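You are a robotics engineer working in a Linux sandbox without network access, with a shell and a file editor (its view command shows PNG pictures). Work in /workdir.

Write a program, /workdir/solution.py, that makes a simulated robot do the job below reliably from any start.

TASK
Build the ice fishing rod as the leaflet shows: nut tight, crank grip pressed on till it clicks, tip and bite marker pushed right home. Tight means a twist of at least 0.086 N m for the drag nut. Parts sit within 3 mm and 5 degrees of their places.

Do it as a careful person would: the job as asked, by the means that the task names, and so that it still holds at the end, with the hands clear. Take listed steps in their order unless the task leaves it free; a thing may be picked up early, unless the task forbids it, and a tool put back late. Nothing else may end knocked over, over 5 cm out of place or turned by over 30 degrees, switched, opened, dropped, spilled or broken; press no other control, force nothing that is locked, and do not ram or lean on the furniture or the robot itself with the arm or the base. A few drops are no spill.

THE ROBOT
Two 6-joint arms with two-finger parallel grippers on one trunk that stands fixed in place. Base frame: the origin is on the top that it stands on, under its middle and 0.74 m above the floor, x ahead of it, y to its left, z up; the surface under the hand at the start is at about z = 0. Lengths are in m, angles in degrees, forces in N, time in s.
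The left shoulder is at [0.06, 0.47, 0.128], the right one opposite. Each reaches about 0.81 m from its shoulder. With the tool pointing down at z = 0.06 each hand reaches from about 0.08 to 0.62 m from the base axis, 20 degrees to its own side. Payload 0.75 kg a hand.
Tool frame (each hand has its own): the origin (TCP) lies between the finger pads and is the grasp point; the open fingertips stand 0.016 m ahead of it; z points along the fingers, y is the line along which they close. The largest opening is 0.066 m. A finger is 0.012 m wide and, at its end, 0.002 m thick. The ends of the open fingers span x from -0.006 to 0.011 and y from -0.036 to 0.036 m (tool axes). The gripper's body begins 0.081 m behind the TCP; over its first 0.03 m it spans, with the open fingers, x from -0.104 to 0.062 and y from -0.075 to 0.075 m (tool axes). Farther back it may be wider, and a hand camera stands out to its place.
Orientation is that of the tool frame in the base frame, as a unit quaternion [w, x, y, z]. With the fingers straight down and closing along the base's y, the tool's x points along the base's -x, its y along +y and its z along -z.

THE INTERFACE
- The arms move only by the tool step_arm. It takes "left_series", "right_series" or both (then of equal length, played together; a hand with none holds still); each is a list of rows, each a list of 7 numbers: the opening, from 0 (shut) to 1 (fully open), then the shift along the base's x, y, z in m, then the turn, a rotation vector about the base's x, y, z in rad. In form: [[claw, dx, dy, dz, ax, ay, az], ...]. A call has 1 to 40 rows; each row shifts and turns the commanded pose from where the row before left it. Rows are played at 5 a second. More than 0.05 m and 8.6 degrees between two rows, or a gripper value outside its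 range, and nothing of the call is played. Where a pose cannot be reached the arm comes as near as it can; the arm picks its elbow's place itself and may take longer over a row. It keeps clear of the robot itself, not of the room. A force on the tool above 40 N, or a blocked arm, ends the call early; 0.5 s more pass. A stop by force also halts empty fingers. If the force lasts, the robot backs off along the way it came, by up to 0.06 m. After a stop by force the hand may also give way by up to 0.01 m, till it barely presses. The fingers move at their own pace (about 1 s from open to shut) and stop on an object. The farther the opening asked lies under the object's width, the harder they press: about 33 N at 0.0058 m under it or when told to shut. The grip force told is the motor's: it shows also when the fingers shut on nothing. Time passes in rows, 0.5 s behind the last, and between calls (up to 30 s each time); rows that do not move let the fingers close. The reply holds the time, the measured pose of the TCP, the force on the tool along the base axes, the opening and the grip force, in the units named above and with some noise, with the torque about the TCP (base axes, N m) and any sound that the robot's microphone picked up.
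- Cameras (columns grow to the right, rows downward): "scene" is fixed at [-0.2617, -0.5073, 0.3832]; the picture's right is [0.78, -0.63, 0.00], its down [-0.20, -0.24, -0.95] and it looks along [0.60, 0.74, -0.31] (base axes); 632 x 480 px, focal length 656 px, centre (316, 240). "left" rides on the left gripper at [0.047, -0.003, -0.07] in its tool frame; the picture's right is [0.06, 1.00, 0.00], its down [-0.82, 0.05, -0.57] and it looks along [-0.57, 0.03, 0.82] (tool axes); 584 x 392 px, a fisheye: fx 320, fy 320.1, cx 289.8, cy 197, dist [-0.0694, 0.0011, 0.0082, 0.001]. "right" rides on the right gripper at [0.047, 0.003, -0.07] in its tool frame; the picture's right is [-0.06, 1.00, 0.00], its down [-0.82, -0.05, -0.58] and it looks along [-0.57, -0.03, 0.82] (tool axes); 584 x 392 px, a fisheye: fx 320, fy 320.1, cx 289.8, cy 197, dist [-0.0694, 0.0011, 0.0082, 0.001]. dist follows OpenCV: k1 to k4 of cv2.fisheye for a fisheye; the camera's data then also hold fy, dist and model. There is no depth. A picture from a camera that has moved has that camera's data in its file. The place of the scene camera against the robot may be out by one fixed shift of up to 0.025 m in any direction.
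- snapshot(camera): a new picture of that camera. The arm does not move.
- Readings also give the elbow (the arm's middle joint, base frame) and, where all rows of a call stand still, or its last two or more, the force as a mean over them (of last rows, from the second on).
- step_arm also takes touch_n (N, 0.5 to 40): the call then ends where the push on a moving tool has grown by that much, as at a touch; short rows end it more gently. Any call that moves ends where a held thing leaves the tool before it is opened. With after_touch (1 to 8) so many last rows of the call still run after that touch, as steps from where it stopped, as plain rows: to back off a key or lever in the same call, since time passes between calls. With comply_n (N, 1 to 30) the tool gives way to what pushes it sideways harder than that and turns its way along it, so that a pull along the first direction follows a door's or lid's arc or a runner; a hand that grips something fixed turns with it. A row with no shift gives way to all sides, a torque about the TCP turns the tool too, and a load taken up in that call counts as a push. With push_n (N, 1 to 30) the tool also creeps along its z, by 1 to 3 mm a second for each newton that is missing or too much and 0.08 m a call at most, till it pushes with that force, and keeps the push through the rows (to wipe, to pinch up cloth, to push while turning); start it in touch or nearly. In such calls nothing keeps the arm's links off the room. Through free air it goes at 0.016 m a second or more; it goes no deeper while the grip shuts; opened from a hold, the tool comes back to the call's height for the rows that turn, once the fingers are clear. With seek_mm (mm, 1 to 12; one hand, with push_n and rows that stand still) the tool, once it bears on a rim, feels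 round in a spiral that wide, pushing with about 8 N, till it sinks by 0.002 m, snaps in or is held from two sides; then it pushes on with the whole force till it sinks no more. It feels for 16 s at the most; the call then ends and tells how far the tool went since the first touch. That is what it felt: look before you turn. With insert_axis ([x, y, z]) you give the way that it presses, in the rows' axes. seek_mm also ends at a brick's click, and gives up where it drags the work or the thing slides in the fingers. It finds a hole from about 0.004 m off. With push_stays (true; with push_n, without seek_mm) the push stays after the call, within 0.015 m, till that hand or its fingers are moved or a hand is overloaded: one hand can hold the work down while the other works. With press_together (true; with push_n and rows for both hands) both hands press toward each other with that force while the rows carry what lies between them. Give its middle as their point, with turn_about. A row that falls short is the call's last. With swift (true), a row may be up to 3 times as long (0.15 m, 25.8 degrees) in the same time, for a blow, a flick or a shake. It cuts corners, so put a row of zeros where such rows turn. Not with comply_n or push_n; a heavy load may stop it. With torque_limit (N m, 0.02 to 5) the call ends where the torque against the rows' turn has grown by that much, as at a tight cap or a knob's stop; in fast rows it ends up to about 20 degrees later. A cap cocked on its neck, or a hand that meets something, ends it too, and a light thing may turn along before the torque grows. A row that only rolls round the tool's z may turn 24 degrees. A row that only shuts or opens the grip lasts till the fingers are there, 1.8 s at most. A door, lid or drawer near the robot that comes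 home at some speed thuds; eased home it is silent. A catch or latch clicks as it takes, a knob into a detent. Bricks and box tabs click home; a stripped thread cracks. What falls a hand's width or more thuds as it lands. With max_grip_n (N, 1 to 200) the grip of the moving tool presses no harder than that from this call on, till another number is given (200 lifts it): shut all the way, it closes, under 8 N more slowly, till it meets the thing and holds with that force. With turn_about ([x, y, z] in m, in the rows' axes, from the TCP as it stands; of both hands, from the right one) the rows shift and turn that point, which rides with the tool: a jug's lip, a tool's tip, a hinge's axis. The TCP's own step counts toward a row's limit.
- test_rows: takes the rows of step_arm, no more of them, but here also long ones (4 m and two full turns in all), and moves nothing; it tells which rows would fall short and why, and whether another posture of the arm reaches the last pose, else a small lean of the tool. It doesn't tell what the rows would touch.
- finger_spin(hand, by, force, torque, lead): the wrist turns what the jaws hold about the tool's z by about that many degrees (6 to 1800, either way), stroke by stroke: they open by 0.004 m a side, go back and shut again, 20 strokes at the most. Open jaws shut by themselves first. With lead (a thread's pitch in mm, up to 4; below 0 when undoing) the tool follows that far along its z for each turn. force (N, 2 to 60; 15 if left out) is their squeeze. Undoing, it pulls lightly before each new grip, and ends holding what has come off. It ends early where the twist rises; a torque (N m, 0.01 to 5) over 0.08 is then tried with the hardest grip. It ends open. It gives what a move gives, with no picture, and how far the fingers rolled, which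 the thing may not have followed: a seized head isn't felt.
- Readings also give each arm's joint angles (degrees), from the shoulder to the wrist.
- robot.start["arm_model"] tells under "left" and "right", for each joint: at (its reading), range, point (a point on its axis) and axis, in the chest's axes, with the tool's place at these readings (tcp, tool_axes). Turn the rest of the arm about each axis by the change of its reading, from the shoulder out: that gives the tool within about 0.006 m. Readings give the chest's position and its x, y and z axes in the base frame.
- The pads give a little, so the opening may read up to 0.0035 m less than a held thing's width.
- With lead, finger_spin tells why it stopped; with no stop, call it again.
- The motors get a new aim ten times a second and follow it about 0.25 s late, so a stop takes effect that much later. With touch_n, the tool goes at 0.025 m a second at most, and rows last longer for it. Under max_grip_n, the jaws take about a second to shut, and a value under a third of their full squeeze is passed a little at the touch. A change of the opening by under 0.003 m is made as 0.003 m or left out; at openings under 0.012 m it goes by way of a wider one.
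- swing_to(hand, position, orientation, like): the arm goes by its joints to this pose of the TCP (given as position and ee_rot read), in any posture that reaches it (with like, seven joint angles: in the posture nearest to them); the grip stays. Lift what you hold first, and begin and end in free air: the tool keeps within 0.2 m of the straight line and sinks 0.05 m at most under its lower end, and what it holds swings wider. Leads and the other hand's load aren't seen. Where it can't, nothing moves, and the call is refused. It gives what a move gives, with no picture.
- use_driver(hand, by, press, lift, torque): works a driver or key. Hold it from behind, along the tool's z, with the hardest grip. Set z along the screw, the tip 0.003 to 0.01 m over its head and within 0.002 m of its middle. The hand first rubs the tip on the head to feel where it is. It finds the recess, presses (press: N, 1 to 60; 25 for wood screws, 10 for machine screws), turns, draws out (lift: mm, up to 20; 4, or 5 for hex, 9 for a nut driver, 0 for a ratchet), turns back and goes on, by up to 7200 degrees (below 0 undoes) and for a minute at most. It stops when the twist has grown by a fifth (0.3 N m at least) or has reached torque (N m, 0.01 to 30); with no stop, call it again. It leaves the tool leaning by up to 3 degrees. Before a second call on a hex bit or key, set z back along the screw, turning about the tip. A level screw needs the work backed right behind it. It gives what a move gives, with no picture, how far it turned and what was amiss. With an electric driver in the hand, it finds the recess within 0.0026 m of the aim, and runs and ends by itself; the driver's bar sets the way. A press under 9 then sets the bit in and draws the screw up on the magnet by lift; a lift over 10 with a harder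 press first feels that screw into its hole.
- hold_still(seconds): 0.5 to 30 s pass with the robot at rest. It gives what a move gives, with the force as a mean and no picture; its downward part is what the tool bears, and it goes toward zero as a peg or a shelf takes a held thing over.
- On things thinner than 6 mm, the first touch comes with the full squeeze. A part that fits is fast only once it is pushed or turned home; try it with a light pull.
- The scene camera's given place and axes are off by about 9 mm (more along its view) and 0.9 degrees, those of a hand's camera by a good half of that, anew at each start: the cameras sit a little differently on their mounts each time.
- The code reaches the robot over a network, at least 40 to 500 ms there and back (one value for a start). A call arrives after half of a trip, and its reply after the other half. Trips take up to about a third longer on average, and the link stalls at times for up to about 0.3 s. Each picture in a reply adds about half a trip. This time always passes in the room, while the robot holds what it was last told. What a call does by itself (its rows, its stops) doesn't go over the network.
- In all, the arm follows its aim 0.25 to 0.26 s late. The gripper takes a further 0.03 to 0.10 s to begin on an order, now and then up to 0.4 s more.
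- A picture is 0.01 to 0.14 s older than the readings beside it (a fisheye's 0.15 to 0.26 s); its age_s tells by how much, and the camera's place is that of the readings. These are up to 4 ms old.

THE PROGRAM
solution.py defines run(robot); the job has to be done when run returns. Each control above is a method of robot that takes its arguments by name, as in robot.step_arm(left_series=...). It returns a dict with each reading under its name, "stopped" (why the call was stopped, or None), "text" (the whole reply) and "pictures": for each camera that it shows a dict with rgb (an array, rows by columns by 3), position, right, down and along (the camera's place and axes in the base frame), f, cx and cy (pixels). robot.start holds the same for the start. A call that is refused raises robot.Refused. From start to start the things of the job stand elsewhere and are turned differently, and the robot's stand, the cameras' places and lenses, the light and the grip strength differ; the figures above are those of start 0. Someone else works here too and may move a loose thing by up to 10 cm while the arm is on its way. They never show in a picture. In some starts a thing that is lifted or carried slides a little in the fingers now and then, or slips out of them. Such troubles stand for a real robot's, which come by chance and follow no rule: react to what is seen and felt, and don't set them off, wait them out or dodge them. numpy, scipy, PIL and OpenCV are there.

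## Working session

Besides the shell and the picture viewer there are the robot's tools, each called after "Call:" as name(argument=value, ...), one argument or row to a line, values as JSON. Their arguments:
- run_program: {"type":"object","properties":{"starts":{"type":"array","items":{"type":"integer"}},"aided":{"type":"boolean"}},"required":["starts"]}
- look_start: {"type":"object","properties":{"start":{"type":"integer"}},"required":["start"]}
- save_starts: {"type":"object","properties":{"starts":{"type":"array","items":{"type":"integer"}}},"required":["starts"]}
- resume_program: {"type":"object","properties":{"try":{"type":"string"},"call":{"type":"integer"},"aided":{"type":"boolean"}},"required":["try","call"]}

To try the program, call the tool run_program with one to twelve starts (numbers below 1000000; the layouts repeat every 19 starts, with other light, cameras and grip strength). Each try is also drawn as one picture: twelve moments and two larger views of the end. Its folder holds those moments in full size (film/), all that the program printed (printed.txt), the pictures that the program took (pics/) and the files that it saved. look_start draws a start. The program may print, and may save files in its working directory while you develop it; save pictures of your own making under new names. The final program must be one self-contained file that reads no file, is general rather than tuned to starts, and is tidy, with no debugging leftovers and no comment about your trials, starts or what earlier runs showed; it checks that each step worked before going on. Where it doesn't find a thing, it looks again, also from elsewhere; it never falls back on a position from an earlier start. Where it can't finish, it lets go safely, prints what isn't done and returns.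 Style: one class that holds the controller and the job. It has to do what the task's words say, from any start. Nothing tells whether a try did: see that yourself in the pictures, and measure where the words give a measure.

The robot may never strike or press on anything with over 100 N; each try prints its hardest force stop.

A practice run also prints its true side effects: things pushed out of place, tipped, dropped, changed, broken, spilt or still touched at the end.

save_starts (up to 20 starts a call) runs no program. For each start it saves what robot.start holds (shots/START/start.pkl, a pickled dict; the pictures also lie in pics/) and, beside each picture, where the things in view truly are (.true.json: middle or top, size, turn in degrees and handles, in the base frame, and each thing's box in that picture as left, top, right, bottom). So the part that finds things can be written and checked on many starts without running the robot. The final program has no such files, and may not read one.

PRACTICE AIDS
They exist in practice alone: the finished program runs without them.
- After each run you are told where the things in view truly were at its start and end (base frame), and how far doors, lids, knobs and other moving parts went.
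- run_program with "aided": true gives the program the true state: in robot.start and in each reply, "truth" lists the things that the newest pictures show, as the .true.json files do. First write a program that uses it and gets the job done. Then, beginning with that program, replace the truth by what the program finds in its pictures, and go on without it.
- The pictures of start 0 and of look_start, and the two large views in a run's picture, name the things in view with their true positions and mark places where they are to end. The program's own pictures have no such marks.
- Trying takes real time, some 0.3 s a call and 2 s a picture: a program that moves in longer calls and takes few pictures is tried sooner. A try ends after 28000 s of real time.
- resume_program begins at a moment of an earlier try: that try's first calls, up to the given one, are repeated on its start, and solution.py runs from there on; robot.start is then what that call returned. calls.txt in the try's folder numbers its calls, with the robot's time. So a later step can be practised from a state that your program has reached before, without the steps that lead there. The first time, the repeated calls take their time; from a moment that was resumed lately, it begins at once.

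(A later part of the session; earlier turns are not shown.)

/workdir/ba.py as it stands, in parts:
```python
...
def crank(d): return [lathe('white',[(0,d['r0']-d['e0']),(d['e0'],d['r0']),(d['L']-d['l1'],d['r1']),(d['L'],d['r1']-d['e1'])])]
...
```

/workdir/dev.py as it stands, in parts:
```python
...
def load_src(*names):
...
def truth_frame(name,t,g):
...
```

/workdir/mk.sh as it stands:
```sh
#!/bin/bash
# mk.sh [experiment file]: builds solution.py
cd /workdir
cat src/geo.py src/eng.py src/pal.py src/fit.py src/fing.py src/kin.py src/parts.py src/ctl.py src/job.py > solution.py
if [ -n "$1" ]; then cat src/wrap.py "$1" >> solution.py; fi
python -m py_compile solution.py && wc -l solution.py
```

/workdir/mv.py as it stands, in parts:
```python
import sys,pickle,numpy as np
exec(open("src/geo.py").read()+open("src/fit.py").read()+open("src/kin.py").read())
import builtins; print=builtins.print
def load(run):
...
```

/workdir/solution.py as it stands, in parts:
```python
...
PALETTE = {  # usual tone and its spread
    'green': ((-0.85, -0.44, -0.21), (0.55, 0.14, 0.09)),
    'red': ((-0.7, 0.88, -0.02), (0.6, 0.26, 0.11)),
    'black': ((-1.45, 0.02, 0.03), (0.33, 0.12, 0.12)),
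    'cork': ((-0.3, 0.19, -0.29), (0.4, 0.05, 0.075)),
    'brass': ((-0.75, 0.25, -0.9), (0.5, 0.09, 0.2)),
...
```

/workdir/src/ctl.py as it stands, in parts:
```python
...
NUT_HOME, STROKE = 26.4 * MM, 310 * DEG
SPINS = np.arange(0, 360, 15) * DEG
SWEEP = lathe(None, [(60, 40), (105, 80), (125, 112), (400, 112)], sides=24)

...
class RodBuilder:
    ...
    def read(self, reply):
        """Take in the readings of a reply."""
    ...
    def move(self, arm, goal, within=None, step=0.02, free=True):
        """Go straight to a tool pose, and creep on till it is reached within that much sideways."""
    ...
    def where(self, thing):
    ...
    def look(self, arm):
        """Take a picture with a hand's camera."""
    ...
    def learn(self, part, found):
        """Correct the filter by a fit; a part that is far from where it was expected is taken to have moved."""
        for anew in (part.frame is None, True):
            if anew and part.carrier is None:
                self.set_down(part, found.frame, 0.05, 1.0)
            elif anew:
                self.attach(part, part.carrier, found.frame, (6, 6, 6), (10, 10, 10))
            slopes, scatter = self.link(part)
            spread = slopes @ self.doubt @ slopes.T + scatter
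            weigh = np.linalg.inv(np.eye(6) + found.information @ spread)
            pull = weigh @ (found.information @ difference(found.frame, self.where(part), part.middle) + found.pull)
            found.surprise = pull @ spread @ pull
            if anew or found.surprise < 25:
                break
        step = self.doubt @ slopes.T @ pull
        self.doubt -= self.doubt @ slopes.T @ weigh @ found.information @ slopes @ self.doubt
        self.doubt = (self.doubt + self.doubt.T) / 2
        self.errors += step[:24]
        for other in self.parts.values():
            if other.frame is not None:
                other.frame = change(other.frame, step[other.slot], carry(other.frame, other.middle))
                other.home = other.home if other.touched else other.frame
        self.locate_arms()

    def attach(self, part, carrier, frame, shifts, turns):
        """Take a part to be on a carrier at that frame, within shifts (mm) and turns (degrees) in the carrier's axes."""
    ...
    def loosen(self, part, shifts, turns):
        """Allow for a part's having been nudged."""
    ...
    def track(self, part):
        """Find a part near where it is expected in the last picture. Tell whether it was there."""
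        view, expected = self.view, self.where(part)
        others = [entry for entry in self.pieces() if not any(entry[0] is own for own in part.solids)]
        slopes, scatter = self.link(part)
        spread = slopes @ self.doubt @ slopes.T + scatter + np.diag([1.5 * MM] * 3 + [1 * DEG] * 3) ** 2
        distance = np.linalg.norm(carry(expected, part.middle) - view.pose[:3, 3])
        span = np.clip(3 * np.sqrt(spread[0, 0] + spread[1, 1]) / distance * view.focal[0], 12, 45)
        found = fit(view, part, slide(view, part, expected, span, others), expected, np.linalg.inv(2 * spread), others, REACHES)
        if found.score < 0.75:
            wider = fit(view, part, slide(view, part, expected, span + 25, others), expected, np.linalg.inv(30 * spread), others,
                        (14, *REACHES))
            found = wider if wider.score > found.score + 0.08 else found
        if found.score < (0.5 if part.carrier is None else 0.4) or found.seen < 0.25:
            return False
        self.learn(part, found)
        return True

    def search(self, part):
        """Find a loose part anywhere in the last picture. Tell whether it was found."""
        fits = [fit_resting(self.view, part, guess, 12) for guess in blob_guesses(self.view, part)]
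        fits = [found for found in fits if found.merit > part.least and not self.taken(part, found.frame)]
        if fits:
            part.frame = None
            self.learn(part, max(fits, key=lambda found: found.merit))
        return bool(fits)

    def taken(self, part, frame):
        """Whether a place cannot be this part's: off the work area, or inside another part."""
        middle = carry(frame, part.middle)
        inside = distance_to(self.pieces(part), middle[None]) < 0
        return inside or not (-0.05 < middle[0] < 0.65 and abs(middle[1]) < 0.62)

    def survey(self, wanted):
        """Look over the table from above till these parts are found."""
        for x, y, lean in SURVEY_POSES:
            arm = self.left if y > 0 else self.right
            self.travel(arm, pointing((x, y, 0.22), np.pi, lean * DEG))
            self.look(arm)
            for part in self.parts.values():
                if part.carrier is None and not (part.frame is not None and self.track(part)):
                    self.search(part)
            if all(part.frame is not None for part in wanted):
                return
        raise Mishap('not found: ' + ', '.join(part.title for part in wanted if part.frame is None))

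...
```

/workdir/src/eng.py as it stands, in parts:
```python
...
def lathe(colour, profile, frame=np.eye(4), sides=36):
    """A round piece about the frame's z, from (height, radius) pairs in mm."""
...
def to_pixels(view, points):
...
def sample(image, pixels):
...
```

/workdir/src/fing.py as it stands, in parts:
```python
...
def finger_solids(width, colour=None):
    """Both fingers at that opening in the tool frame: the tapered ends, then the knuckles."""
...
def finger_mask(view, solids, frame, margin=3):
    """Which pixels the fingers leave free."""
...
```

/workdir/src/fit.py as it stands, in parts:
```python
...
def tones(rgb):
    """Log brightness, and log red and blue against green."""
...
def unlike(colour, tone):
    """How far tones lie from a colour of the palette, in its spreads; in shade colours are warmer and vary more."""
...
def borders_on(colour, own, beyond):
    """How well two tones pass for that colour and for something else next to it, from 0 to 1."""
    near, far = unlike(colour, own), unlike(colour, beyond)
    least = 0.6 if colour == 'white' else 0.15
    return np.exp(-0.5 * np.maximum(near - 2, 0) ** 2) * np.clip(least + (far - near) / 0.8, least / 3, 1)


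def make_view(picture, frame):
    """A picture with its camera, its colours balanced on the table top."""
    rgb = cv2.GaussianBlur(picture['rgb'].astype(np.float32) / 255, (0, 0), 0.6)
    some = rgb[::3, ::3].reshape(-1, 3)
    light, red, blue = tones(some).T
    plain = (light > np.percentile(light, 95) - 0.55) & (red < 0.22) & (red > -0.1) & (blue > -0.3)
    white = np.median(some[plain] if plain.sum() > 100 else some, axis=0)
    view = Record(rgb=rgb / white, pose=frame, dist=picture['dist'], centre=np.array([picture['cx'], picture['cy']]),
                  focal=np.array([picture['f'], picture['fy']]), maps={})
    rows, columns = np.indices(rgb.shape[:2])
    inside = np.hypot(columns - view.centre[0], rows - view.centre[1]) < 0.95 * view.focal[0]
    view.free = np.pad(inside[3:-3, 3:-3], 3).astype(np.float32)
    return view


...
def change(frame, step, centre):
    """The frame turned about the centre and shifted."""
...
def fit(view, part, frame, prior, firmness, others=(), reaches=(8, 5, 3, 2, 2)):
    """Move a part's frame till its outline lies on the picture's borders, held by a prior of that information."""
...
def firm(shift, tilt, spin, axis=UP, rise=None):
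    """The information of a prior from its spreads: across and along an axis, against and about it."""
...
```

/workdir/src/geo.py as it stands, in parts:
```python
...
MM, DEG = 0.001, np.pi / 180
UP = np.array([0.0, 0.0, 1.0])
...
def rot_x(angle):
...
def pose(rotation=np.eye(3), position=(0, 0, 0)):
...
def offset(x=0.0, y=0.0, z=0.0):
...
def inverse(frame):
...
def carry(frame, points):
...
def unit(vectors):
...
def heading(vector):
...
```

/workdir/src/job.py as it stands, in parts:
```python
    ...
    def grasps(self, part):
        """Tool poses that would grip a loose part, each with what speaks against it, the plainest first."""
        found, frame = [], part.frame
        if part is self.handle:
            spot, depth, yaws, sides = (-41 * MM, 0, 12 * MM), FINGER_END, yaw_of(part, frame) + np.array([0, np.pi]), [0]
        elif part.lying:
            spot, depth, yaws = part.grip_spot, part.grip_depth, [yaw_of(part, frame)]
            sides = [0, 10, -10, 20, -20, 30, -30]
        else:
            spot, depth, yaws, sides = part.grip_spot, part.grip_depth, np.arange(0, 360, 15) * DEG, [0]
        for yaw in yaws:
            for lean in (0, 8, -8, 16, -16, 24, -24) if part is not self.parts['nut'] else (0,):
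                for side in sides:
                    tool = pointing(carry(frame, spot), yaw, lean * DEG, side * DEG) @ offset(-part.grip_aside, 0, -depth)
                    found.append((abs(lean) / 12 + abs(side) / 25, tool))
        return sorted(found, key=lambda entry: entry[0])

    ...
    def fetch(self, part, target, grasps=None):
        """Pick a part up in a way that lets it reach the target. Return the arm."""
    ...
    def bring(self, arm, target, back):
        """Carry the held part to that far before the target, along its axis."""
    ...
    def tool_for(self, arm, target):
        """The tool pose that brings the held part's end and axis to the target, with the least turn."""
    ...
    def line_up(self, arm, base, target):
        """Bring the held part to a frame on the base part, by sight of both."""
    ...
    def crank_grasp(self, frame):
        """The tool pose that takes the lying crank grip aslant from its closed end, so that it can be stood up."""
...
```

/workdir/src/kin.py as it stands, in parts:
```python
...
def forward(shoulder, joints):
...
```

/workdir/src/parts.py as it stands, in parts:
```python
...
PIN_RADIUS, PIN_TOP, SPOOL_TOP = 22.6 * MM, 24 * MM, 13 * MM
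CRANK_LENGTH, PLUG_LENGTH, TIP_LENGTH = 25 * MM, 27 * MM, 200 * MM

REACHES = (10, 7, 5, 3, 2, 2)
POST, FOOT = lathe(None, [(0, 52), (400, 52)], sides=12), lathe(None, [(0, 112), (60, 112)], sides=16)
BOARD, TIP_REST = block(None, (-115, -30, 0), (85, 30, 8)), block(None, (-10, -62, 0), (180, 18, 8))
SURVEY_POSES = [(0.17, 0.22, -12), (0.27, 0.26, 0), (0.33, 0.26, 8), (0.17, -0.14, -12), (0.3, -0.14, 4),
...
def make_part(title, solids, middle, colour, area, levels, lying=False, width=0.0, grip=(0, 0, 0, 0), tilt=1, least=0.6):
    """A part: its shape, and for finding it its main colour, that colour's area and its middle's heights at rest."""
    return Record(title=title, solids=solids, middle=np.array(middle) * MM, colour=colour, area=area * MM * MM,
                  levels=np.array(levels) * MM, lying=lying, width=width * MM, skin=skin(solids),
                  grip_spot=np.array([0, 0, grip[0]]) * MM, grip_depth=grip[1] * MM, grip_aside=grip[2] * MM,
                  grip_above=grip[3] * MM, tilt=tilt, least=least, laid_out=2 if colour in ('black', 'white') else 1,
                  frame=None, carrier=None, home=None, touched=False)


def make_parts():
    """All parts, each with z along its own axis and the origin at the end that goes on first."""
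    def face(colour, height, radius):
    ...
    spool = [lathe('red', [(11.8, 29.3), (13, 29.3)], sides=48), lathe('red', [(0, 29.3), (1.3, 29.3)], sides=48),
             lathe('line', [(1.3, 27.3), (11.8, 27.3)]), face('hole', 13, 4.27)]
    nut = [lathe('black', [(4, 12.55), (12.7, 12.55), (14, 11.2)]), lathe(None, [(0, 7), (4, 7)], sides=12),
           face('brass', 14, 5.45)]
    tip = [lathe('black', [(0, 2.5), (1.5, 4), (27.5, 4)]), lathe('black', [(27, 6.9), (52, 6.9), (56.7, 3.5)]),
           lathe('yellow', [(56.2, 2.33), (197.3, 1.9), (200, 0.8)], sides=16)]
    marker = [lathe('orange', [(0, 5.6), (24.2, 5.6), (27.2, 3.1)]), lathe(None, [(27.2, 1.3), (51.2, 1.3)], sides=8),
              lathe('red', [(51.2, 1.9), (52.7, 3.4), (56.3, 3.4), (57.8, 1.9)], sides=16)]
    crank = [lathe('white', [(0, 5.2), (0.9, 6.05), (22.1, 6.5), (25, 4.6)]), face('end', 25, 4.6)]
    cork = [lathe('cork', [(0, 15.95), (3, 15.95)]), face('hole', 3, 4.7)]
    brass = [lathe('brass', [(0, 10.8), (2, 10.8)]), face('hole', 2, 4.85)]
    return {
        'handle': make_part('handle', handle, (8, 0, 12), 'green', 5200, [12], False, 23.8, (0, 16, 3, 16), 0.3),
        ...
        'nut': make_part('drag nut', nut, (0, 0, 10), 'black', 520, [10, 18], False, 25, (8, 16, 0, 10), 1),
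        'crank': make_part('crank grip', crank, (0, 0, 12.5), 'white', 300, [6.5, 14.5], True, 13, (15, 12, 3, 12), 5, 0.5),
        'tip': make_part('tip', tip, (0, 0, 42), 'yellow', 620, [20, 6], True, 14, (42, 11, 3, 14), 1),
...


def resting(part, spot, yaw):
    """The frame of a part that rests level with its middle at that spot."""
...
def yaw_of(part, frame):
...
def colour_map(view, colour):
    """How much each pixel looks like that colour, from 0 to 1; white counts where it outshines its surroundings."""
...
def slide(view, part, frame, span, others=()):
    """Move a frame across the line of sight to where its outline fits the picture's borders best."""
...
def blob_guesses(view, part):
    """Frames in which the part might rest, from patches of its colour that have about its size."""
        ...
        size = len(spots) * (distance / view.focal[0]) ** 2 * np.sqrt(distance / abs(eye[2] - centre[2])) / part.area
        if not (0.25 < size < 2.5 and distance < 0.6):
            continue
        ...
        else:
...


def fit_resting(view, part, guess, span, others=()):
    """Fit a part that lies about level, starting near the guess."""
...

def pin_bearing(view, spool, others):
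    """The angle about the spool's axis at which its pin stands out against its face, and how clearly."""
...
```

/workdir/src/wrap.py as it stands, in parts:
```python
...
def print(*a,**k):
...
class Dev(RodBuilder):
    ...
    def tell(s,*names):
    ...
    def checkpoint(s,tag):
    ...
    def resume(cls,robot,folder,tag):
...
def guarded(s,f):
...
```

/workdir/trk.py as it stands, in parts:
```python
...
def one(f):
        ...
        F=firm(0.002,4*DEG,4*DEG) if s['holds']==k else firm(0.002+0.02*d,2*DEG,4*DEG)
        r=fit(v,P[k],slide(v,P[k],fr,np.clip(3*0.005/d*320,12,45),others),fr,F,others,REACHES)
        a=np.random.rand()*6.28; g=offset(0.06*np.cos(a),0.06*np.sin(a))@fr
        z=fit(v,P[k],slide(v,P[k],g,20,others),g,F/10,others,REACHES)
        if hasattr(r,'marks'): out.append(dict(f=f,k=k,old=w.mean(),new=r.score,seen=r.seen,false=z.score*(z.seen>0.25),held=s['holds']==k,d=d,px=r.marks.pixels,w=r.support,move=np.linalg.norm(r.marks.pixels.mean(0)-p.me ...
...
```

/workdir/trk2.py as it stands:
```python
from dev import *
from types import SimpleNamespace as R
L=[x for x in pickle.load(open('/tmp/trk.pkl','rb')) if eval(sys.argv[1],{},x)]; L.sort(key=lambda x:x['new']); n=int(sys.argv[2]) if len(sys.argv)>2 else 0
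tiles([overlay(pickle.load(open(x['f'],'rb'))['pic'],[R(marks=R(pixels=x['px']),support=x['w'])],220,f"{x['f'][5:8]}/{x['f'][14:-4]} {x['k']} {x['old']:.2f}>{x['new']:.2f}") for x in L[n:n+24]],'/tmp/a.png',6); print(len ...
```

View /tmp/a.png

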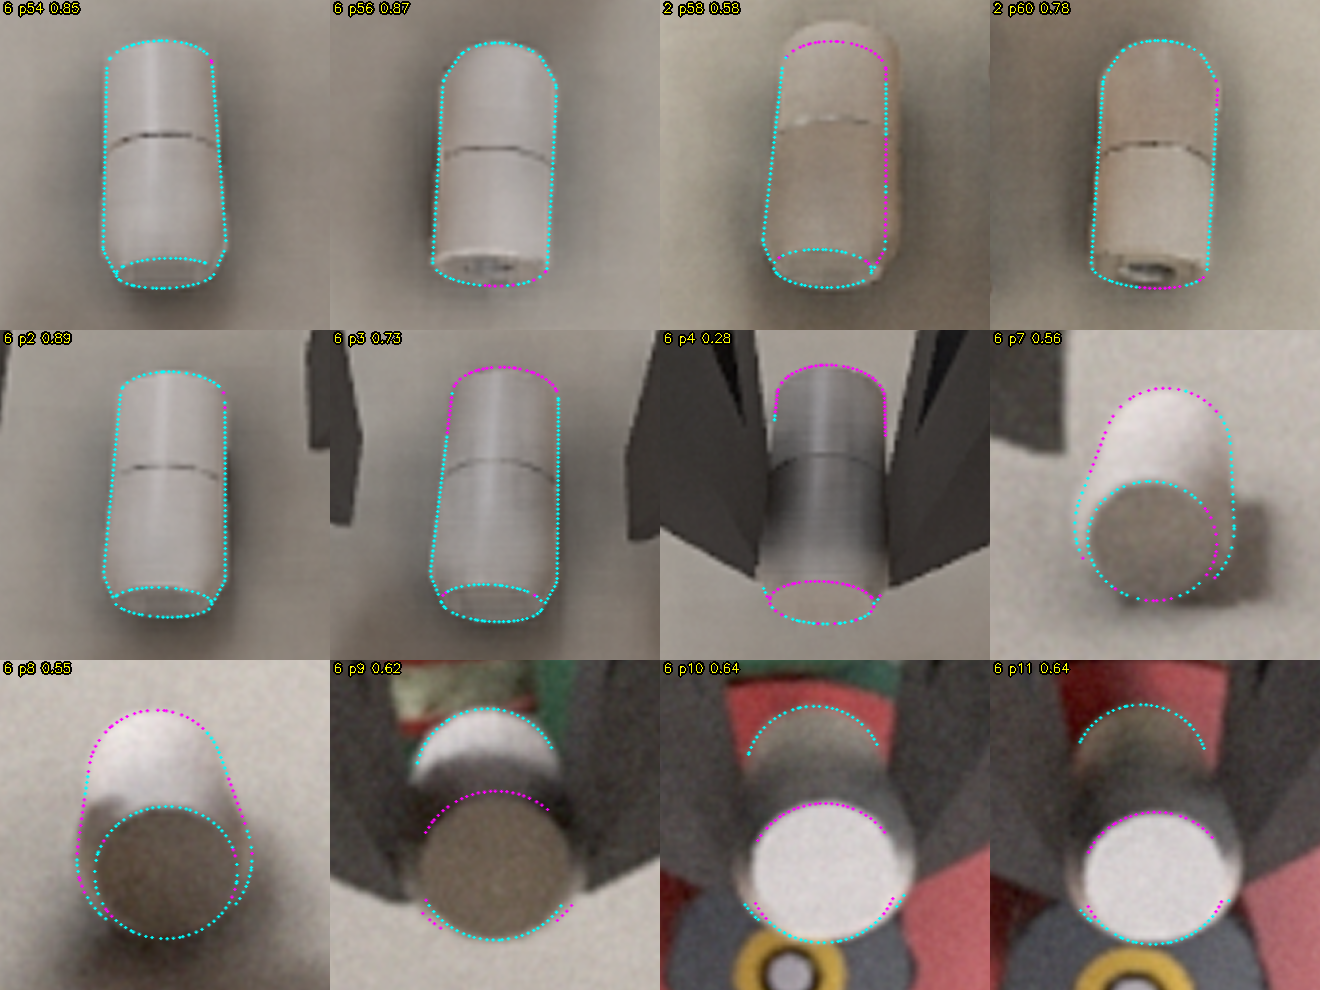

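```bash
cd /workdir && cat > ed.py <<'E'
def sub(f,a,b,c=1):
    s=open(f).read(); assert s.count(a)>=1,(f,a); open(f,'w').write(s.replace(a,b) if c==0 else s.replace(a,b,c))
def between(f,a,b,new):
    s=open(f).read(); i=s.index(a); j=s.index(b,i+1) if b else len(s); open(f,'w').write(s[:i]+new+s[j:])
E
python - <<'E'
from ed import *
between('src/fit.py',"    near, far = unlike(colour, own)","def make_view",'''    near = unlike(colour, own)
    if colour == 'white':
        stands_out = np.clip(0.7 + (own - beyond)[..., 0] / 0.15, 0.6, 1)
    else:
        stands_out = np.clip(0.15 + (unlike(colour, beyond) - near) / 0.8, 0.05, 1)
    return np.exp(-0.5 * np.maximum(near - 2, 0) ** 2) * stands_out


''')
sub('src/parts.py',"lathe('white', [(0, 5.2), (0.9, 6.05), (22.1, 6.5), (25, 4.6)]), face('end', 25, 4.6)]","lathe('white', [(0, 6.02), (22.1, 6.5), (25, 5.15)]), face('end', 25, 5.15)]")
between('src/parts.py',"def fit_resting","def pin_bearing",'''def fit_near(view, part, expected, spread, span, others, pivot=None):
    """The best fit from several first guesses round the expected frame; a held part may have swung on its pivot."""
    slid, firmness = slide(view, part, expected, span, others), np.linalg.inv(spread)
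    fits = [fit(view, part, guess, expected, firmness, others, reaches)
            for guess, reaches in ((slid, REACHES), (slid, REACHES[3:]), (expected, REACHES[2:]))]
    best = max(fits, key=lambda found: found.score)
    if best.score < 0.75:
        guesses = [expected]
        if pivot is not None:
            guesses += [change(expected, np.r_[0, 0, 0, pivot * angle * DEG], carry(expected, part.grip_spot))
                        for angle in (-24, -10, 10, 24)]
        for guess in guesses:
            for reaches in ((14, *REACHES), REACHES[2:]):
                found = fit(view, part, slide(view, part, guess, span + 25, others), expected, firmness / 15, others, reaches)
                if found.score > max(best.score, max(one.score for one in fits) + 0.08) and found.seen > 0.25:
                    best = found
    return best


def fit_resting(view, part, guess, span, others=()):
    """Fit a part that lies about level, starting near the guess."""
    frame = slide(view, part, guess, span, others)
    prior = resting(part, carry(frame, part.middle), yaw_of(part, frame))
    firmness = firm(0.015, 2 * DEG, 15 * DEG, rise=0.006)
    found = max((fit(view, part, prior, prior, firmness, others, reaches) for reaches in (REACHES, REACHES[3:])),
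                key=lambda found: found.score)
    height = carry(found.frame, part.middle)[2]
    distance = np.linalg.norm(found.frame[:3, 3] - view.pose[:3, 3])
    if np.abs(height - part.levels).min() > 0.012 + 0.05 * distance:
        found.score = 0.0
    found.merit = merit(view, part, found) if found.score else 0.0
    return found


def merit(view, part, found):
    """How surely a fit is that part, with nothing else to go by: all its colours seen, bordered and filled."""
    marks, shares = found.marks, []
    for colour in {piece.colour for piece in part.solids} & set(PALETTE):
        own = marks.inside == colour
        if own.sum() < 3:
            return 0.0
        shares.append(found.support[own].mean() * min(1.0, 0.35 + own.sum() / np.sum(marks.wanted == colour)))
    own = marks.inside == part.colour
    fill = 2 * sample(colour_map(view, part.colour), (marks.pixels[own] - 2 * marks.normals[own])[None]).mean()
    if part.colour == 'white':
        fill = outshines(view, found.frame) / 0.08
    return np.sqrt(min(shares) * np.mean(shares)) * np.clip(fill, 0, 1)


def lightness(view, points):
    return tones(sample(view.rgb, to_pixels(view, np.asarray(points))[None])[0])[:, 0]


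def outshines(view, crank):
    """By how much the lying crank grip is brighter than what lies beside it and beyond its ends, at the least."""
    middle, along = carry(crank, (0, 0, CRANK_LENGTH / 2)), crank[:3, 2]
    across, spread = unit(np.cross(along, middle - view.pose[:3, 3])), np.linspace(-1, 1, 9)[:, None] * MM
    own = np.percentile(lightness(view, np.vstack([middle + 9 * spread * along + k * MM * across for k in (-3, 0, 3)])), 70)
    sides = [middle + 10 * spread * along + side * 9 * MM * across for side in (-1, 1)]
    sides += [middle + 4 * spread * across + side * 17.5 * MM * along for side in (-1, 1)]
    return own - max(lightness(view, points).mean() for points in sides)


def shows_hole(view, crank):
    """Whether the end of the crank grip that is taken to be closed has a dark hole."""
    ring = np.array([(np.cos(angle), np.sin(angle), 0) for angle in SPINS]) * MM
    inner, outer = (np.median(lightness(view, carry(crank, radius * ring + (0, 0, CRANK_LENGTH)))) for radius in (1.2, 3.6))
    return outer - inner


''')
sub('src/ctl.py',"SPINS = np.arange(0, 360, 15) * DEG\n","")
sub('src/parts.py',"REACHES = (10, 7, 5, 3, 2, 2)\n","REACHES = (10, 7, 5, 3, 2, 2)\nSPINS = np.arange(0, 360, 15) * DEG\n")
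between('src/ctl.py',"        found = fit(view, part, slide(view, part, expected, span","        if found.score < (0.5",'''        found = fit_near(view, part, expected, 2 * spread, span, others, view.arm.frame[:3, 1] if part.carrier is view.arm else None)
''')
sub('src/ctl.py',"""            elif anew:
                self.attach(part, part.carrier, found.frame, (6, 6, 6), (10, 10, 10))
""","""            elif anew:
                self.loosen(part, *(((4, 0.3, 4), (3, 15, 3)) if part.carrier is self.view.arm else ((5, 5, 5), (10, 10, 10))))
""")
sub('trk.py',"r=fit(v,P[k],slide(v,P[k],fr,np.clip(3*0.005/d*320,12,45),others),fr,F,others,REACHES)","r=fit_near(v,P[k],fr,np.linalg.inv(F),np.clip(3*0.005/d*320,12,45),others,s['tool'][:3,1] if s['holds']==k else None)")
sub('trk.py',"z=fit(v,P[k],slide(v,P[k],g,20,others),g,F/10,others,REACHES)","z=fit_near(v,P[k],g,np.linalg.inv(F),20,others)")
E
export OMP_NUM_THREADS=1 OPENBLAS_NUM_THREADS=1; time python trk.py '016*,018*,019*' && python trk2.py 'k=="crank" and new>0.25'
cat > srch.py <<'E'
# srch.py globs part : all search fits against the truth
from dev import *
load_src('geo','eng','pal','fit','fing','kin','parts')
from multiprocessing import Pool
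TRUTH={'handle':'rod handle','cork':'cork washer','spool':'red line spool','brass':'brass washer','nut':'drag nut','crank':'crank grip','tip':'yellow rod tip','marker':'bite marker'}
P=make_parts(); only=sys.argv[2].split(',') if len(sys.argv)>2 else list(P)
def one(f):
    s=pickle.load(open(f,'rb')); out=[]
    if s['tool'][2,3]<0.09 or s.get('holds') or s['tool'][2,2]>-0.85: return out
    v=make_view(s['pic'],s['tool']@s['mount']); v.free*=finger_mask(v,finger_solids(s['width']),s['tool'])
    for k in only:
        t=s['truth'].get(TRUTH[k]); tf=t and truth_frame(TRUTH[k],t,globals()); hit=None
        for g in blob_guesses(v,P[k]):
            r=fit_resting(v,P[k],g,12)
            if r.merit<=0: continue
            true=bool(t) and np.linalg.norm((carry(r.frame,P[k].middle)-carry(tf,P[k].middle))[:2])<0.028
            d=dict(f=f,k=k,old=float(true),true=true,new=r.merit,seen=r.seen,px=r.marks.pixels,w=r.support,way=bool(t) and r.frame[:3,2]@tf[:3,2]>0)
            if not true: out.append(d)
            elif hit is None or r.merit>hit['new']: hit=d
        if hit: out.append(hit)
    return out
if __name__=='__main__':
    cv2.setNumThreads(1)
    with Pool(2) as pl: R=sum(pl.map(one,sorted(sum([glob.glob('runs/'+g+'/p0*.pkl') for g in sys.argv[1].split(',')],[]))),[])
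    pickle.dump(R,open('/tmp/trk.pkl','wb'))
    for k in only:
        t=[x for x in R if x['k']==k and x['true']]
        print(k,'true',len(t),np.percentile([x['new'] for x in t],[0,10,25,50]).round(2),'way',np.mean([x['way'] for x in t]).round(2),'false',np.sort([x['new'] for x in R if x['k']==k and not x['true']])[-6:].round(2))
E
```

```text
handle  240 old [0.56 0.76 0.83 0.87] new [0.58 0.76 0.84 0.88] false [0.02 0.23 0.94]
handle held 10 old [0.51 0.68 0.9  0.93] new [0.43 0.65 0.92 0.93] false [0.01 0.12 0.15]
cork  56 old [0.61 0.83 0.89 0.93] new [0.69 0.75 0.85 0.9 ] false [0.1  0.67 0.97]
cork held 28 old [0.26 0.49 0.76 0.82] new [0.56 0.58 0.79 0.83] false [0.   0.22 0.46]
spool  54 old [0.   0.72 0.92 0.94] new [0.   0.36 0.93 0.94] false [0.04 0.09 0.76]
spool held 25 old [0.75 0.75 0.85 0.88] new [0.81 0.82 0.85 0.88] false [0.02 0.08 0.1 ]
brass  44 old [0.48 0.66 0.82 0.86] new [0.64 0.78 0.84 0.87] false [0.   0.91 0.95]
brass held 23 old [0.39 0.42 0.72 0.78] new [0.72 0.77 0.78 0.81] false [0.   0.04 0.16]
nut  118 old [0.   0.02 0.56 0.73] new [0.   0.09 0.74 0.81] false [0.   0.26 0.98]
nut held 22 old [0.75 0.77 0.83 0.85] new [0.8  0.81 0.84 0.86] false [0.   0.09 0.15]
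crank  34 old [0.02 0.27 0.53 0.77] new [0.12 0.19 0.67 0.8 ] false [0.23 0.82 0.85]
crank held 7 old [0.41 0.46 0.64 0.75] new [0.51 0.52 0.59 0.62] false [0.   0.34 0.45]
tip  5 old [0.93 0.93 0.94 0.95] new [0.75 0.78 0.9  0.93] false [0.5  0.96 0.97]
marker  4 old [0.79 0.79 0.81 0.86] new [0.77 0.78 0.83 0.87] false [0.84 0.91 0.93]
38
real	1m19.460s
user	2m26.923s
sys	0m4.604s
```

View /tmp/a.png

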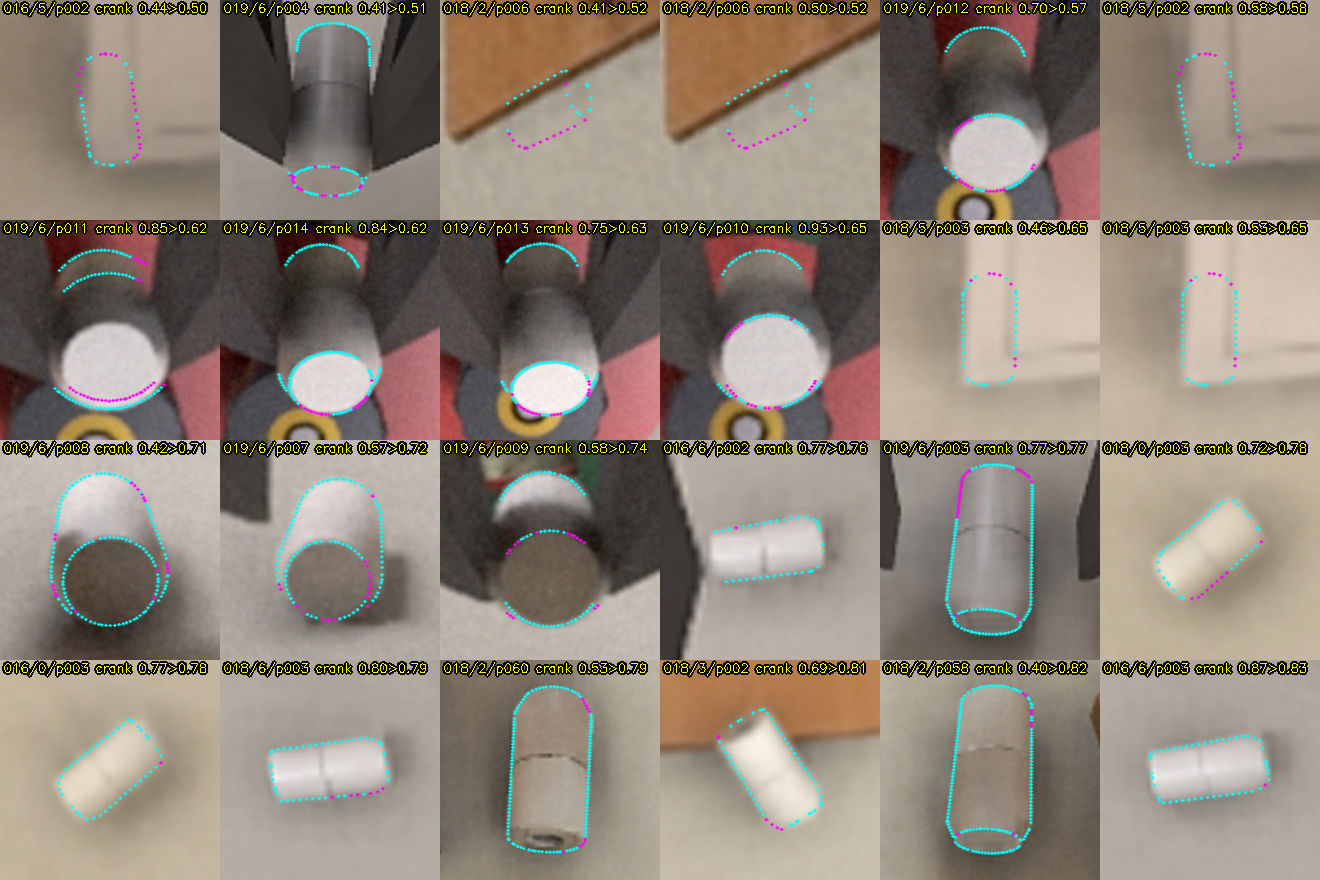

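```bash
cd /workdir && export OMP_NUM_THREADS=1 OPENBLAS_NUM_THREADS=1; time python srch.py '008*,011*,016*,018*,019*'
```

```text
handle true 41 [0.   0.02 0.72 0.79] way 1.0 false [0.   0.   0.01 0.01 0.01 0.02]
cork true 64 [0.13 0.81 0.86 0.92] way 1.0 false [0.68 0.74 0.83 0.84 0.89 0.89]
spool true 56 [0.56 0.64 0.69 0.82] way 1.0 false [0.06 0.11 0.11 0.45 0.48]
brass true 70 [0.57 0.69 0.87 0.91] way 1.0 false [0.64 0.66 0.66 0.8  0.89 0.89]
nut true 47 [0.03 0.82 0.91 0.92] way 1.0 false [0.19 0.19 0.33 0.96 0.97 0.97]
crank true 53 [0.51 0.66 0.73 0.82] way 0.32 false [0.77 0.77 0.78 0.78 0.84 0.93]
tip true 46 [0.49 0.66 0.75 0.87] way 1.0 false [0.13 0.14 0.18 0.21 0.49 0.52]
marker true 64 [0.   0.   0.04 0.82] way 0.75 false [0.   0.01 0.01 0.89 0.89]
real	0m51.059s
user	1m30.276s
sys	0m5.599s
```

```bash
cd /workdir && python trk2.py 'not true and new>0.55' 12; cp /tmp/a.png /tmp/b.png; python trk2.py 'true and k=="crank"'; python - <<'E'
import pickle
for x in sorted(pickle.load(open('/tmp/trk.pkl','rb')),key=lambda x:x['new'])[:0]: pass
L=[x for x in pickle.load(open('/tmp/trk.pkl','rb')) if x['k']=='crank' and x['true']]
print([(x['f'][5:8]+x['f'][14:-4],int(x['way'])) for x in L])
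E
```

```text
49
53
[('0111/p001', 0), ('0112/p002', 0), ('0112/p003', 0), ('0112/p007', 1), ('0112/p008', 0), ('0112/p015', 0), ('0115/p002', 0), ('0115/p003', 0), ('0115/p009', 1), ('0115/p031', 0), ('0116/p002', 0), ('0116/p003', 1), ('0116/p004', 1), ('0160/p002', 0), ('0160/p003', 0), ('0161/p001', 0), ('0161/p032', 1), ('0165/p002', 0), ('0165/p003', 0), ('0165/p009', 0), ('0165/p023', 0), ('0166/p002', 0), ('0166/p003', 0), ('0166/p004', 0), ('0166/p009', 1), ('0180/p002', 0), ('0180/p003', 0), ('0181/p001', 0), ('0182/p002', 0), ('0182/p003', 0), ('0182/p007', 1), ('0182/p008', 0), ('0182/p015', 0), ('0182/p029', 0), ('0182/p057', 0), ('0182/p059', 1), ('0183/p001', 1), ('0183/p002', 1), ('0183/p005', 0), ('0185/p002', 0), ('0185/p003', 0), ('0185/p009', 0), ('0185/p023', 0), ('0185/p030', 0), ('0185/p053', 0), ('0186/p003', 1), ('0186/p004', 1), ('0186/p009', 1), ('0186/p032', 0), ('0186/p053', 1), ('0186/p055', 1), ('0196/p001', 1), ('0196/p006', 1)]
```

View /tmp/b.png

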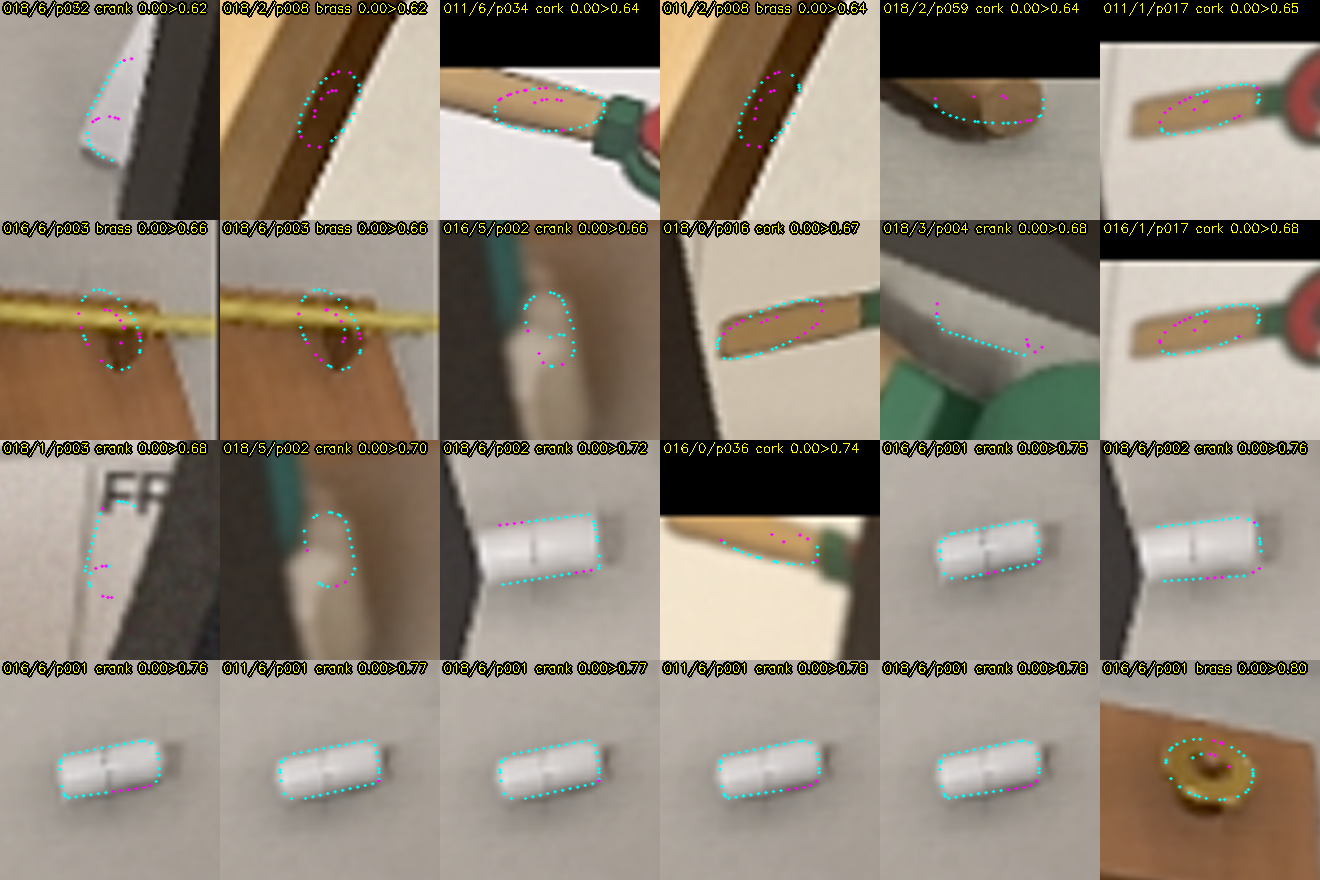

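```bash
cd /workdir && cat > seam.py <<'E'
from dev import *
load_src('geo','eng','pal','fit','fing','kin','parts')
P=make_parts(); c=P['crank']; plain=Record(**{**vars(c),'solids':c.solids[:1]})
FL=offset(z=0.025)@pose(rot_x(np.pi))
def seam(view,crank):
    eye=carry(inverse(crank),view.pose[:3,3]); zs=np.arange(7,18.01,0.25)
    pts=np.array([(6.25*np.cos(a),6.25*np.sin(a),z) for z in zs for a in heading(eye)+np.linspace(-0.8,0.8,11)])*MM
    l=lightness(view,carry(crank,pts)).reshape(len(zs),-1).mean(1)
    dip=np.minimum(l[:-12],l[12:])-l[6:-6]; return zs[6:-6][dip.argmax()],dip.max()
for x in pickle.load(open('/tmp/trk.pkl','rb')):
    if x['k']!='crank' or x['new']<0.5 or x['f'][5:8]=='011': continue
    s=pickle.load(open(x['f'],'rb')); v=make_view(s['pic'],s['tool']@s['mount']); v.free*=finger_mask(v,finger_solids(s['width']),s['tool'])
    G=[g for g in blob_guesses(v,c) if np.linalg.norm(to_pixels(v,carry(g,c.middle))-x['px'].mean(0))<20]
    t=s['truth'].get('crank grip'); tf=truth_frame('crank grip',t,globals()) if t else np.eye(4)
    if not G: continue
    g=G[0] if G[0][:3,2]@tf[:3,2]>0 else G[1]
    a=fit_resting(v,plain,g,12); b=fit_resting(v,plain,a.frame@FL,5)
    sa,sb=seam(v,a.frame),seam(v,b.frame)
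    print(x['f'][5:8]+x['f'][14:-4],int(x['true']),'d %.2f'%np.linalg.norm(a.frame[:3,3]-v.pose[:3,3]),'score %.2f %.2f'%(a.score,b.score),'seam %.2f %.2f dip %.3f'%(sa[0],sb[0],sa[1]),'shine %.2f'%outshines(v,a.frame))
E
python seam.py | uniq
```

```text
0160/p002 1 d 0.36 score 0.65 0.66 seam 11.50 13.25 dip 0.006 shine 0.26
0160/p003 1 d 0.34 score 0.59 0.62 seam 11.25 13.25 dip 0.014 shine 0.28
0161/p001 1 d 0.33 score 0.64 0.66 seam 15.25 9.50 dip 0.020 shine 0.26
0161/p032 1 d 0.22 score 0.87 0.83 seam 11.25 13.50 dip 0.100 shine 0.18
0165/p002 0 d 0.55 score 0.83 0.81 seam 8.75 13.50 dip -0.002 shine -0.04
0165/p002 1 d 0.41 score 0.51 0.54 seam 16.50 8.50 dip -0.003 shine 0.10
0165/p003 1 d 0.37 score 0.72 0.72 seam 12.00 12.25 dip 0.006 shine 0.16
0165/p009 1 d 0.22 score 0.83 0.82 seam 11.00 13.00 dip 0.028 shine 0.17
0165/p023 1 d 0.24 score 0.61 0.64 seam 9.50 16.50 dip -0.001 shine 0.21
0166/p001 0 d 0.44 score 0.76 0.75 seam 13.00 12.25 dip 0.043 shine 0.27
0166/p002 1 d 0.35 score 0.77 0.77 seam 11.50 13.75 dip 0.051 shine 0.35
0166/p003 1 d 0.31 score 0.82 0.82 seam 11.50 13.25 dip 0.026 shine 0.35
0166/p004 1 d 0.25 score 0.87 0.86 seam 10.50 14.50 dip 0.120 shine 0.27
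0166/p009 1 d 0.24 score 0.90 0.83 seam 11.50 12.75 dip 0.049 shine 0.13
0180/p002 1 d 0.36 score 0.65 0.69 seam 11.00 14.25 dip 0.012 shine 0.30
0180/p003 1 d 0.34 score 0.65 0.68 seam 12.00 13.00 dip 0.019 shine 0.26
0181/p001 1 d 0.33 score 0.64 0.66 seam 15.25 9.50 dip 0.020 shine 0.26
0181/p003 0 d 0.42 score 0.72 0.86 seam 12.25 11.50 dip 0.002 shine 0.07
0182/p002 1 d 0.36 score 0.70 0.72 seam 16.50 16.50 dip -0.004 shine 0.21
0182/p003 1 d 0.35 score 0.76 0.78 seam 12.50 11.75 dip 0.006 shine 0.18
0182/p007 1 d 0.53 score 0.70 0.56 seam 12.00 8.50 dip 0.002 shine 0.09
0182/p008 1 d 0.29 score 0.72 0.79 seam 11.00 12.75 dip 0.025 shine 0.32
0182/p015 1 d 0.21 score 0.83 0.89 seam 13.25 11.25 dip 0.030 shine 0.23
0182/p029 1 d 0.25 score 0.76 0.80 seam 13.75 11.00 dip 0.012 shine 0.15
0182/p057 1 d 0.16 score 0.73 0.87 seam 13.25 11.25 dip 0.105 shine 0.33
0182/p059 1 d 0.19 score 0.78 0.85 seam 14.25 10.25 dip 0.163 shine 0.31
0183/p001 1 d 0.33 score 0.88 0.90 seam 10.50 13.75 dip 0.012 shine 0.35
0183/p002 1 d 0.29 score 0.85 0.82 seam 9.50 15.50 dip 0.024 shine 0.29
0183/p004 0 d 0.34 score 0.66 0.67 seam 10.75 13.25 dip 0.006 shine -0.00
0183/p005 1 d 0.28 score 0.83 0.86 seam 12.50 12.50 dip -0.005 shine 0.15
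0185/p002 0 d 0.55 score 0.78 0.76 seam 11.00 11.75 dip -0.007 shine 0.07
0185/p002 1 d 0.41 score 0.53 0.52 seam 16.50 15.75 dip -0.007 shine 0.10
0185/p003 1 d 0.37 score 0.51 0.45 seam 8.50 16.50 dip -0.014 shine 0.21
0185/p009 1 d 0.22 score 0.81 0.83 seam 11.00 12.75 dip 0.030 shine 0.19
0185/p023 1 d 0.24 score 0.75 0.72 seam 11.50 12.25 dip 0.008 shine 0.13
0185/p030 1 d 0.23 score 0.87 0.89 seam 11.25 12.75 dip 0.009 shine 0.24
0185/p053 1 d 0.19 score 0.89 0.95 seam 13.75 11.25 dip 0.024 shine 0.35
0186/p001 0 d 0.44 score 0.78 0.74 seam 12.75 12.00 dip 0.022 shine 0.29
0186/p002 0 d 0.35 score 0.75 0.69 seam 12.75 12.00 dip 0.048 shine 0.33
0186/p003 1 d 0.31 score 0.78 0.77 seam 12.00 13.00 dip 0.052 shine 0.35
0186/p004 1 d 0.25 score 0.88 0.86 seam 10.50 14.50 dip 0.115 shine 0.27
0186/p009 1 d 0.24 score 0.86 0.83 seam 11.50 12.50 dip 0.030 shine 0.15
0186/p032 0 d 0.34 score 0.83 0.80 seam 13.75 8.75 dip 0.008 shine 0.14
0186/p032 1 d 0.26 score 0.84 0.90 seam 13.00 11.75 dip 0.034 shine 0.27
0186/p053 1 d 0.17 score 0.88 0.81 seam 11.75 13.00 dip 0.179 shine 0.41
0186/p055 1 d 0.17 score 0.85 0.78 seam 11.25 13.25 dip 0.137 shine 0.36
0196/p001 1 d 0.17 score 0.85 0.77 seam 11.50 13.25 dip 0.119 shine 0.39
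0196/p006 1 d 0.18 score 0.81 0.73 seam 11.50 13.00 dip 0.027 shine 0.22
```

```bash
cd /workdir && python - <<'E'
from ed import *
sub('src/parts.py',"fill = outshines(view, found.frame) / 0.08","fill = (outshines(view, found.frame) - 0.03) / 0.08 * (found.seen > 0.8)")
sub('src/parts.py',"and distance < 0.6):","and distance < min(0.55, 1.8 * eye[2])):")
between('src/parts.py',"def shows_hole","def pin_bearing",'''def wrong_way_round(view, crank):
    """Whether the crank grip shows its hole at the end taken to be closed, or its seam nearer to that end."""
    eye = carry(inverse(crank), view.pose[:3, 3])
    if unit(eye)[2] > 0.8:
        ring = np.array([(np.cos(angle), np.sin(angle), 0) for angle in SPINS]) * MM
        inner, outer = (lightness(view, carry(crank, radius * ring + (0, 0, CRANK_LENGTH))) for radius in (1.3, 3.6))
        print('    hole', np.median(outer) - np.median(inner), np.median(outer) - np.percentile(inner, 20))
        return np.median(outer) - np.percentile(inner, 20) > 0.15
    heights, angles = np.arange(8, 17.01, 0.25) * MM, heading(eye) + np.linspace(-0.8, 0.8, 11)
    points = [(6.25 * MM * np.cos(angle), 6.25 * MM * np.sin(angle), z) for z in heights for angle in angles]
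    light = lightness(view, carry(crank, points)).reshape(len(heights), -1).mean(1)
    dips = np.minimum(light[:-12], light[12:]) - light[6:-6]
    print('    seam', heights[6 + np.argmax(dips)] / MM, round(dips.max(), 3))
    return np.linalg.norm(eye) < 0.22 and dips.max() > 0.015 and heights[6 + np.argmax(dips)] > 12.6 * MM


''')
sub('src/parts.py',"(15, 12, 3, 12), 5, 0.5)","(14, 12, 3, 12), 5, 0.45)")
sub('src/parts.py',"frame=None, carrier=None, home=None, touched=False)","frame=None, carrier=None, home=None, touched=False, merit=0.0, missed=[])")
between('src/ctl.py',"        self.learn(part, found)\n        return True","    def taken",'''        self.learn(part, found)
        if part.colour == 'white' and part.carrier is None and wrong_way_round(view, part.frame):
            part.frame = part.frame @ pose(rot_x(np.pi), (0, 0, CRANK_LENGTH))
        return True

    def search(self, part, least=0.0):
        """Find a loose part anywhere in the last picture. Tell whether it was found."""
        fits = [fit_resting(self.view, part, guess, 12) for guess in blob_guesses(self.view, part)]
        fits = [found for found in fits if found.merit > max(part.least, least) and not self.taken(part, found.frame)]
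        if fits:
            found = max(fits, key=lambda found: found.merit)
            part.frame, part.merit = None, found.merit
            self.learn(part, found)
            self.track(part)
        return bool(fits)

''')
sub('src/ctl.py',"""                    self.search(part)
            if all(""","""                    self.search(part, 0.0 if part.frame is None else part.merit + 0.05)
            if all(""")
sub('src/job.py',"np.arange(0, 360, 15) * DEG, [0]","SPINS, [0]")
E
cat > exp/e9.py <<'E'
def job(s):
    c,spool=s.parts['crank'],s.parts['spool']
    seat=offset(x=PIN_RADIUS,z=SPOOL_TOP); target=s.where(spool)@seat
    arm=s.fetch(c,target,lambda p:[(0,s.crank_grasp(p.frame))]); s.tell('crank'); print(arm.name,arm.joints/DEG)
    s.bring(arm,target,0.03); print(arm.joints/DEG)
    s.line_up(arm,spool,offset(x=PIN_RADIUS,z=PIN_TOP+6*MM)); s.line_up(arm,spool,offset(x=PIN_RADIUS,z=PIN_TOP+3*MM)); s.look(arm); s.track(c); s.track(spool); s.tell('crank','spool'); s.checkpoint('over')
    print((inverse(s.where(spool)@seat)@s.where(c))[:3,3]/MM)
    goal=s.tool_for(arm,s.where(spool)@seat)
    for k in range(8):
        left=(goal-arm.frame)[:3,3]@-UP
        s.move(arm,offset(z=max(left-1.5*MM,0))@goal)
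        print('at',(inverse(s.where(spool)@seat)@s.where(c))[:3,3]/MM,'F',s.reply[arm.name+'_force'],'aim',(arm.aim-forward(arm.shoulder,arm.told))[:3,3]/MM)
        if k%2: s.look(arm); s.track(c); s.track(spool); s.tell('crank')
def run(robot): guarded(Dev.resume(robot,'019_start6','relaid'),job)
E
./mk.sh exp/e9.py; grep -n . runs/019_start6/calls.txt | sed -n '316,320p;340,345p'
```

```text
1508 solution.py
316:316 500.5 s hold_still
317:317 500.6 s snapshot
318:318 501.9 s hold_still
319:319 510.7 s step_arm
320:320 513.6 s step_arm
340:340 539.5 s step_arm
341:341 540.6 s hold_still
342:342 540.8 s snapshot
343:343 545.0 s step_arm
344:344 548.1 s step_arm
345:345 549.2 s hold_still
```

Call:
resume_program(
  try="019_start6",
  call=342,
  aided=true,
)

```text
start 6: the program ran to its end; ended at 628 s after 80 calls; force stops 0; side effects: jig knob is still touched; picture: runs/020_start6/film.png
truly, at the start (base frame, m): rod handle middle [0.215, 0.297, 0.02], turned -87.0 degrees; cork washer middle [0.435, 0.204, 0.02], turned -92.0 degrees; red line spool middle [0.216, 0.033, 0.012], turned -156.0 degrees; brass washer middle [0.433, 0.149, 0.019], turned -92.0 degrees; yellow rod tip middle [0.447, -0.056, 0.02], turned -94.0 degrees; bite marker middle [0.404, -0.042, 0.02], turned -94.0 degrees; drag nut middle [0.309, 0.257, 0.007], turned 119.0 degrees; crank grip middle [0.373, 0.342, 0.006], turned 108.0 degrees; ice fishing lure middle [0.63, -0.45, 0.006], turned -88.0 degrees; ice fishing lure middle [0.67, -0.37, 0.006], turned -101.0 degrees; woolly hat middle [0.62, 0.598, 0.093], turned -75.0 degrees; parts board middle [0.435, 0.219, 0.012], turned -92.0 degrees; leaflet middle [0.598, 0.159, 0.133], turned -86.0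 degrees; cloudberry jar middle [0.68, -0.77, 0.053], turned -127.0 degrees
truly, at the end (base frame, m): rod handle middle [0.309, 0.049, 0.02], turned -90.0 degrees; red line spool middle [0.309, 0.016, 0.023], turned -105.0 degrees; brass washer middle [0.309, 0.016, 0.026], turned 67.0 degrees; yellow rod tip middle [0.447, -0.056, 0.02], turned -94.0 degrees; bite marker middle [0.404, -0.042, 0.02], turned -94.0 degrees; drag nut middle [0.309, 0.016, 0.034], turned -4.0 degrees; crank grip middle [0.303, -0.005, 0.038], turned -100.0 degrees; tip rest middle [0.426, -0.04, 0.011], turned -94.0 degrees; parts board middle [0.435, 0.219, 0.012], turned -92.0 degrees; leaflet middle [0.598, 0.159, 0.133], turned -86.0 degrees
```

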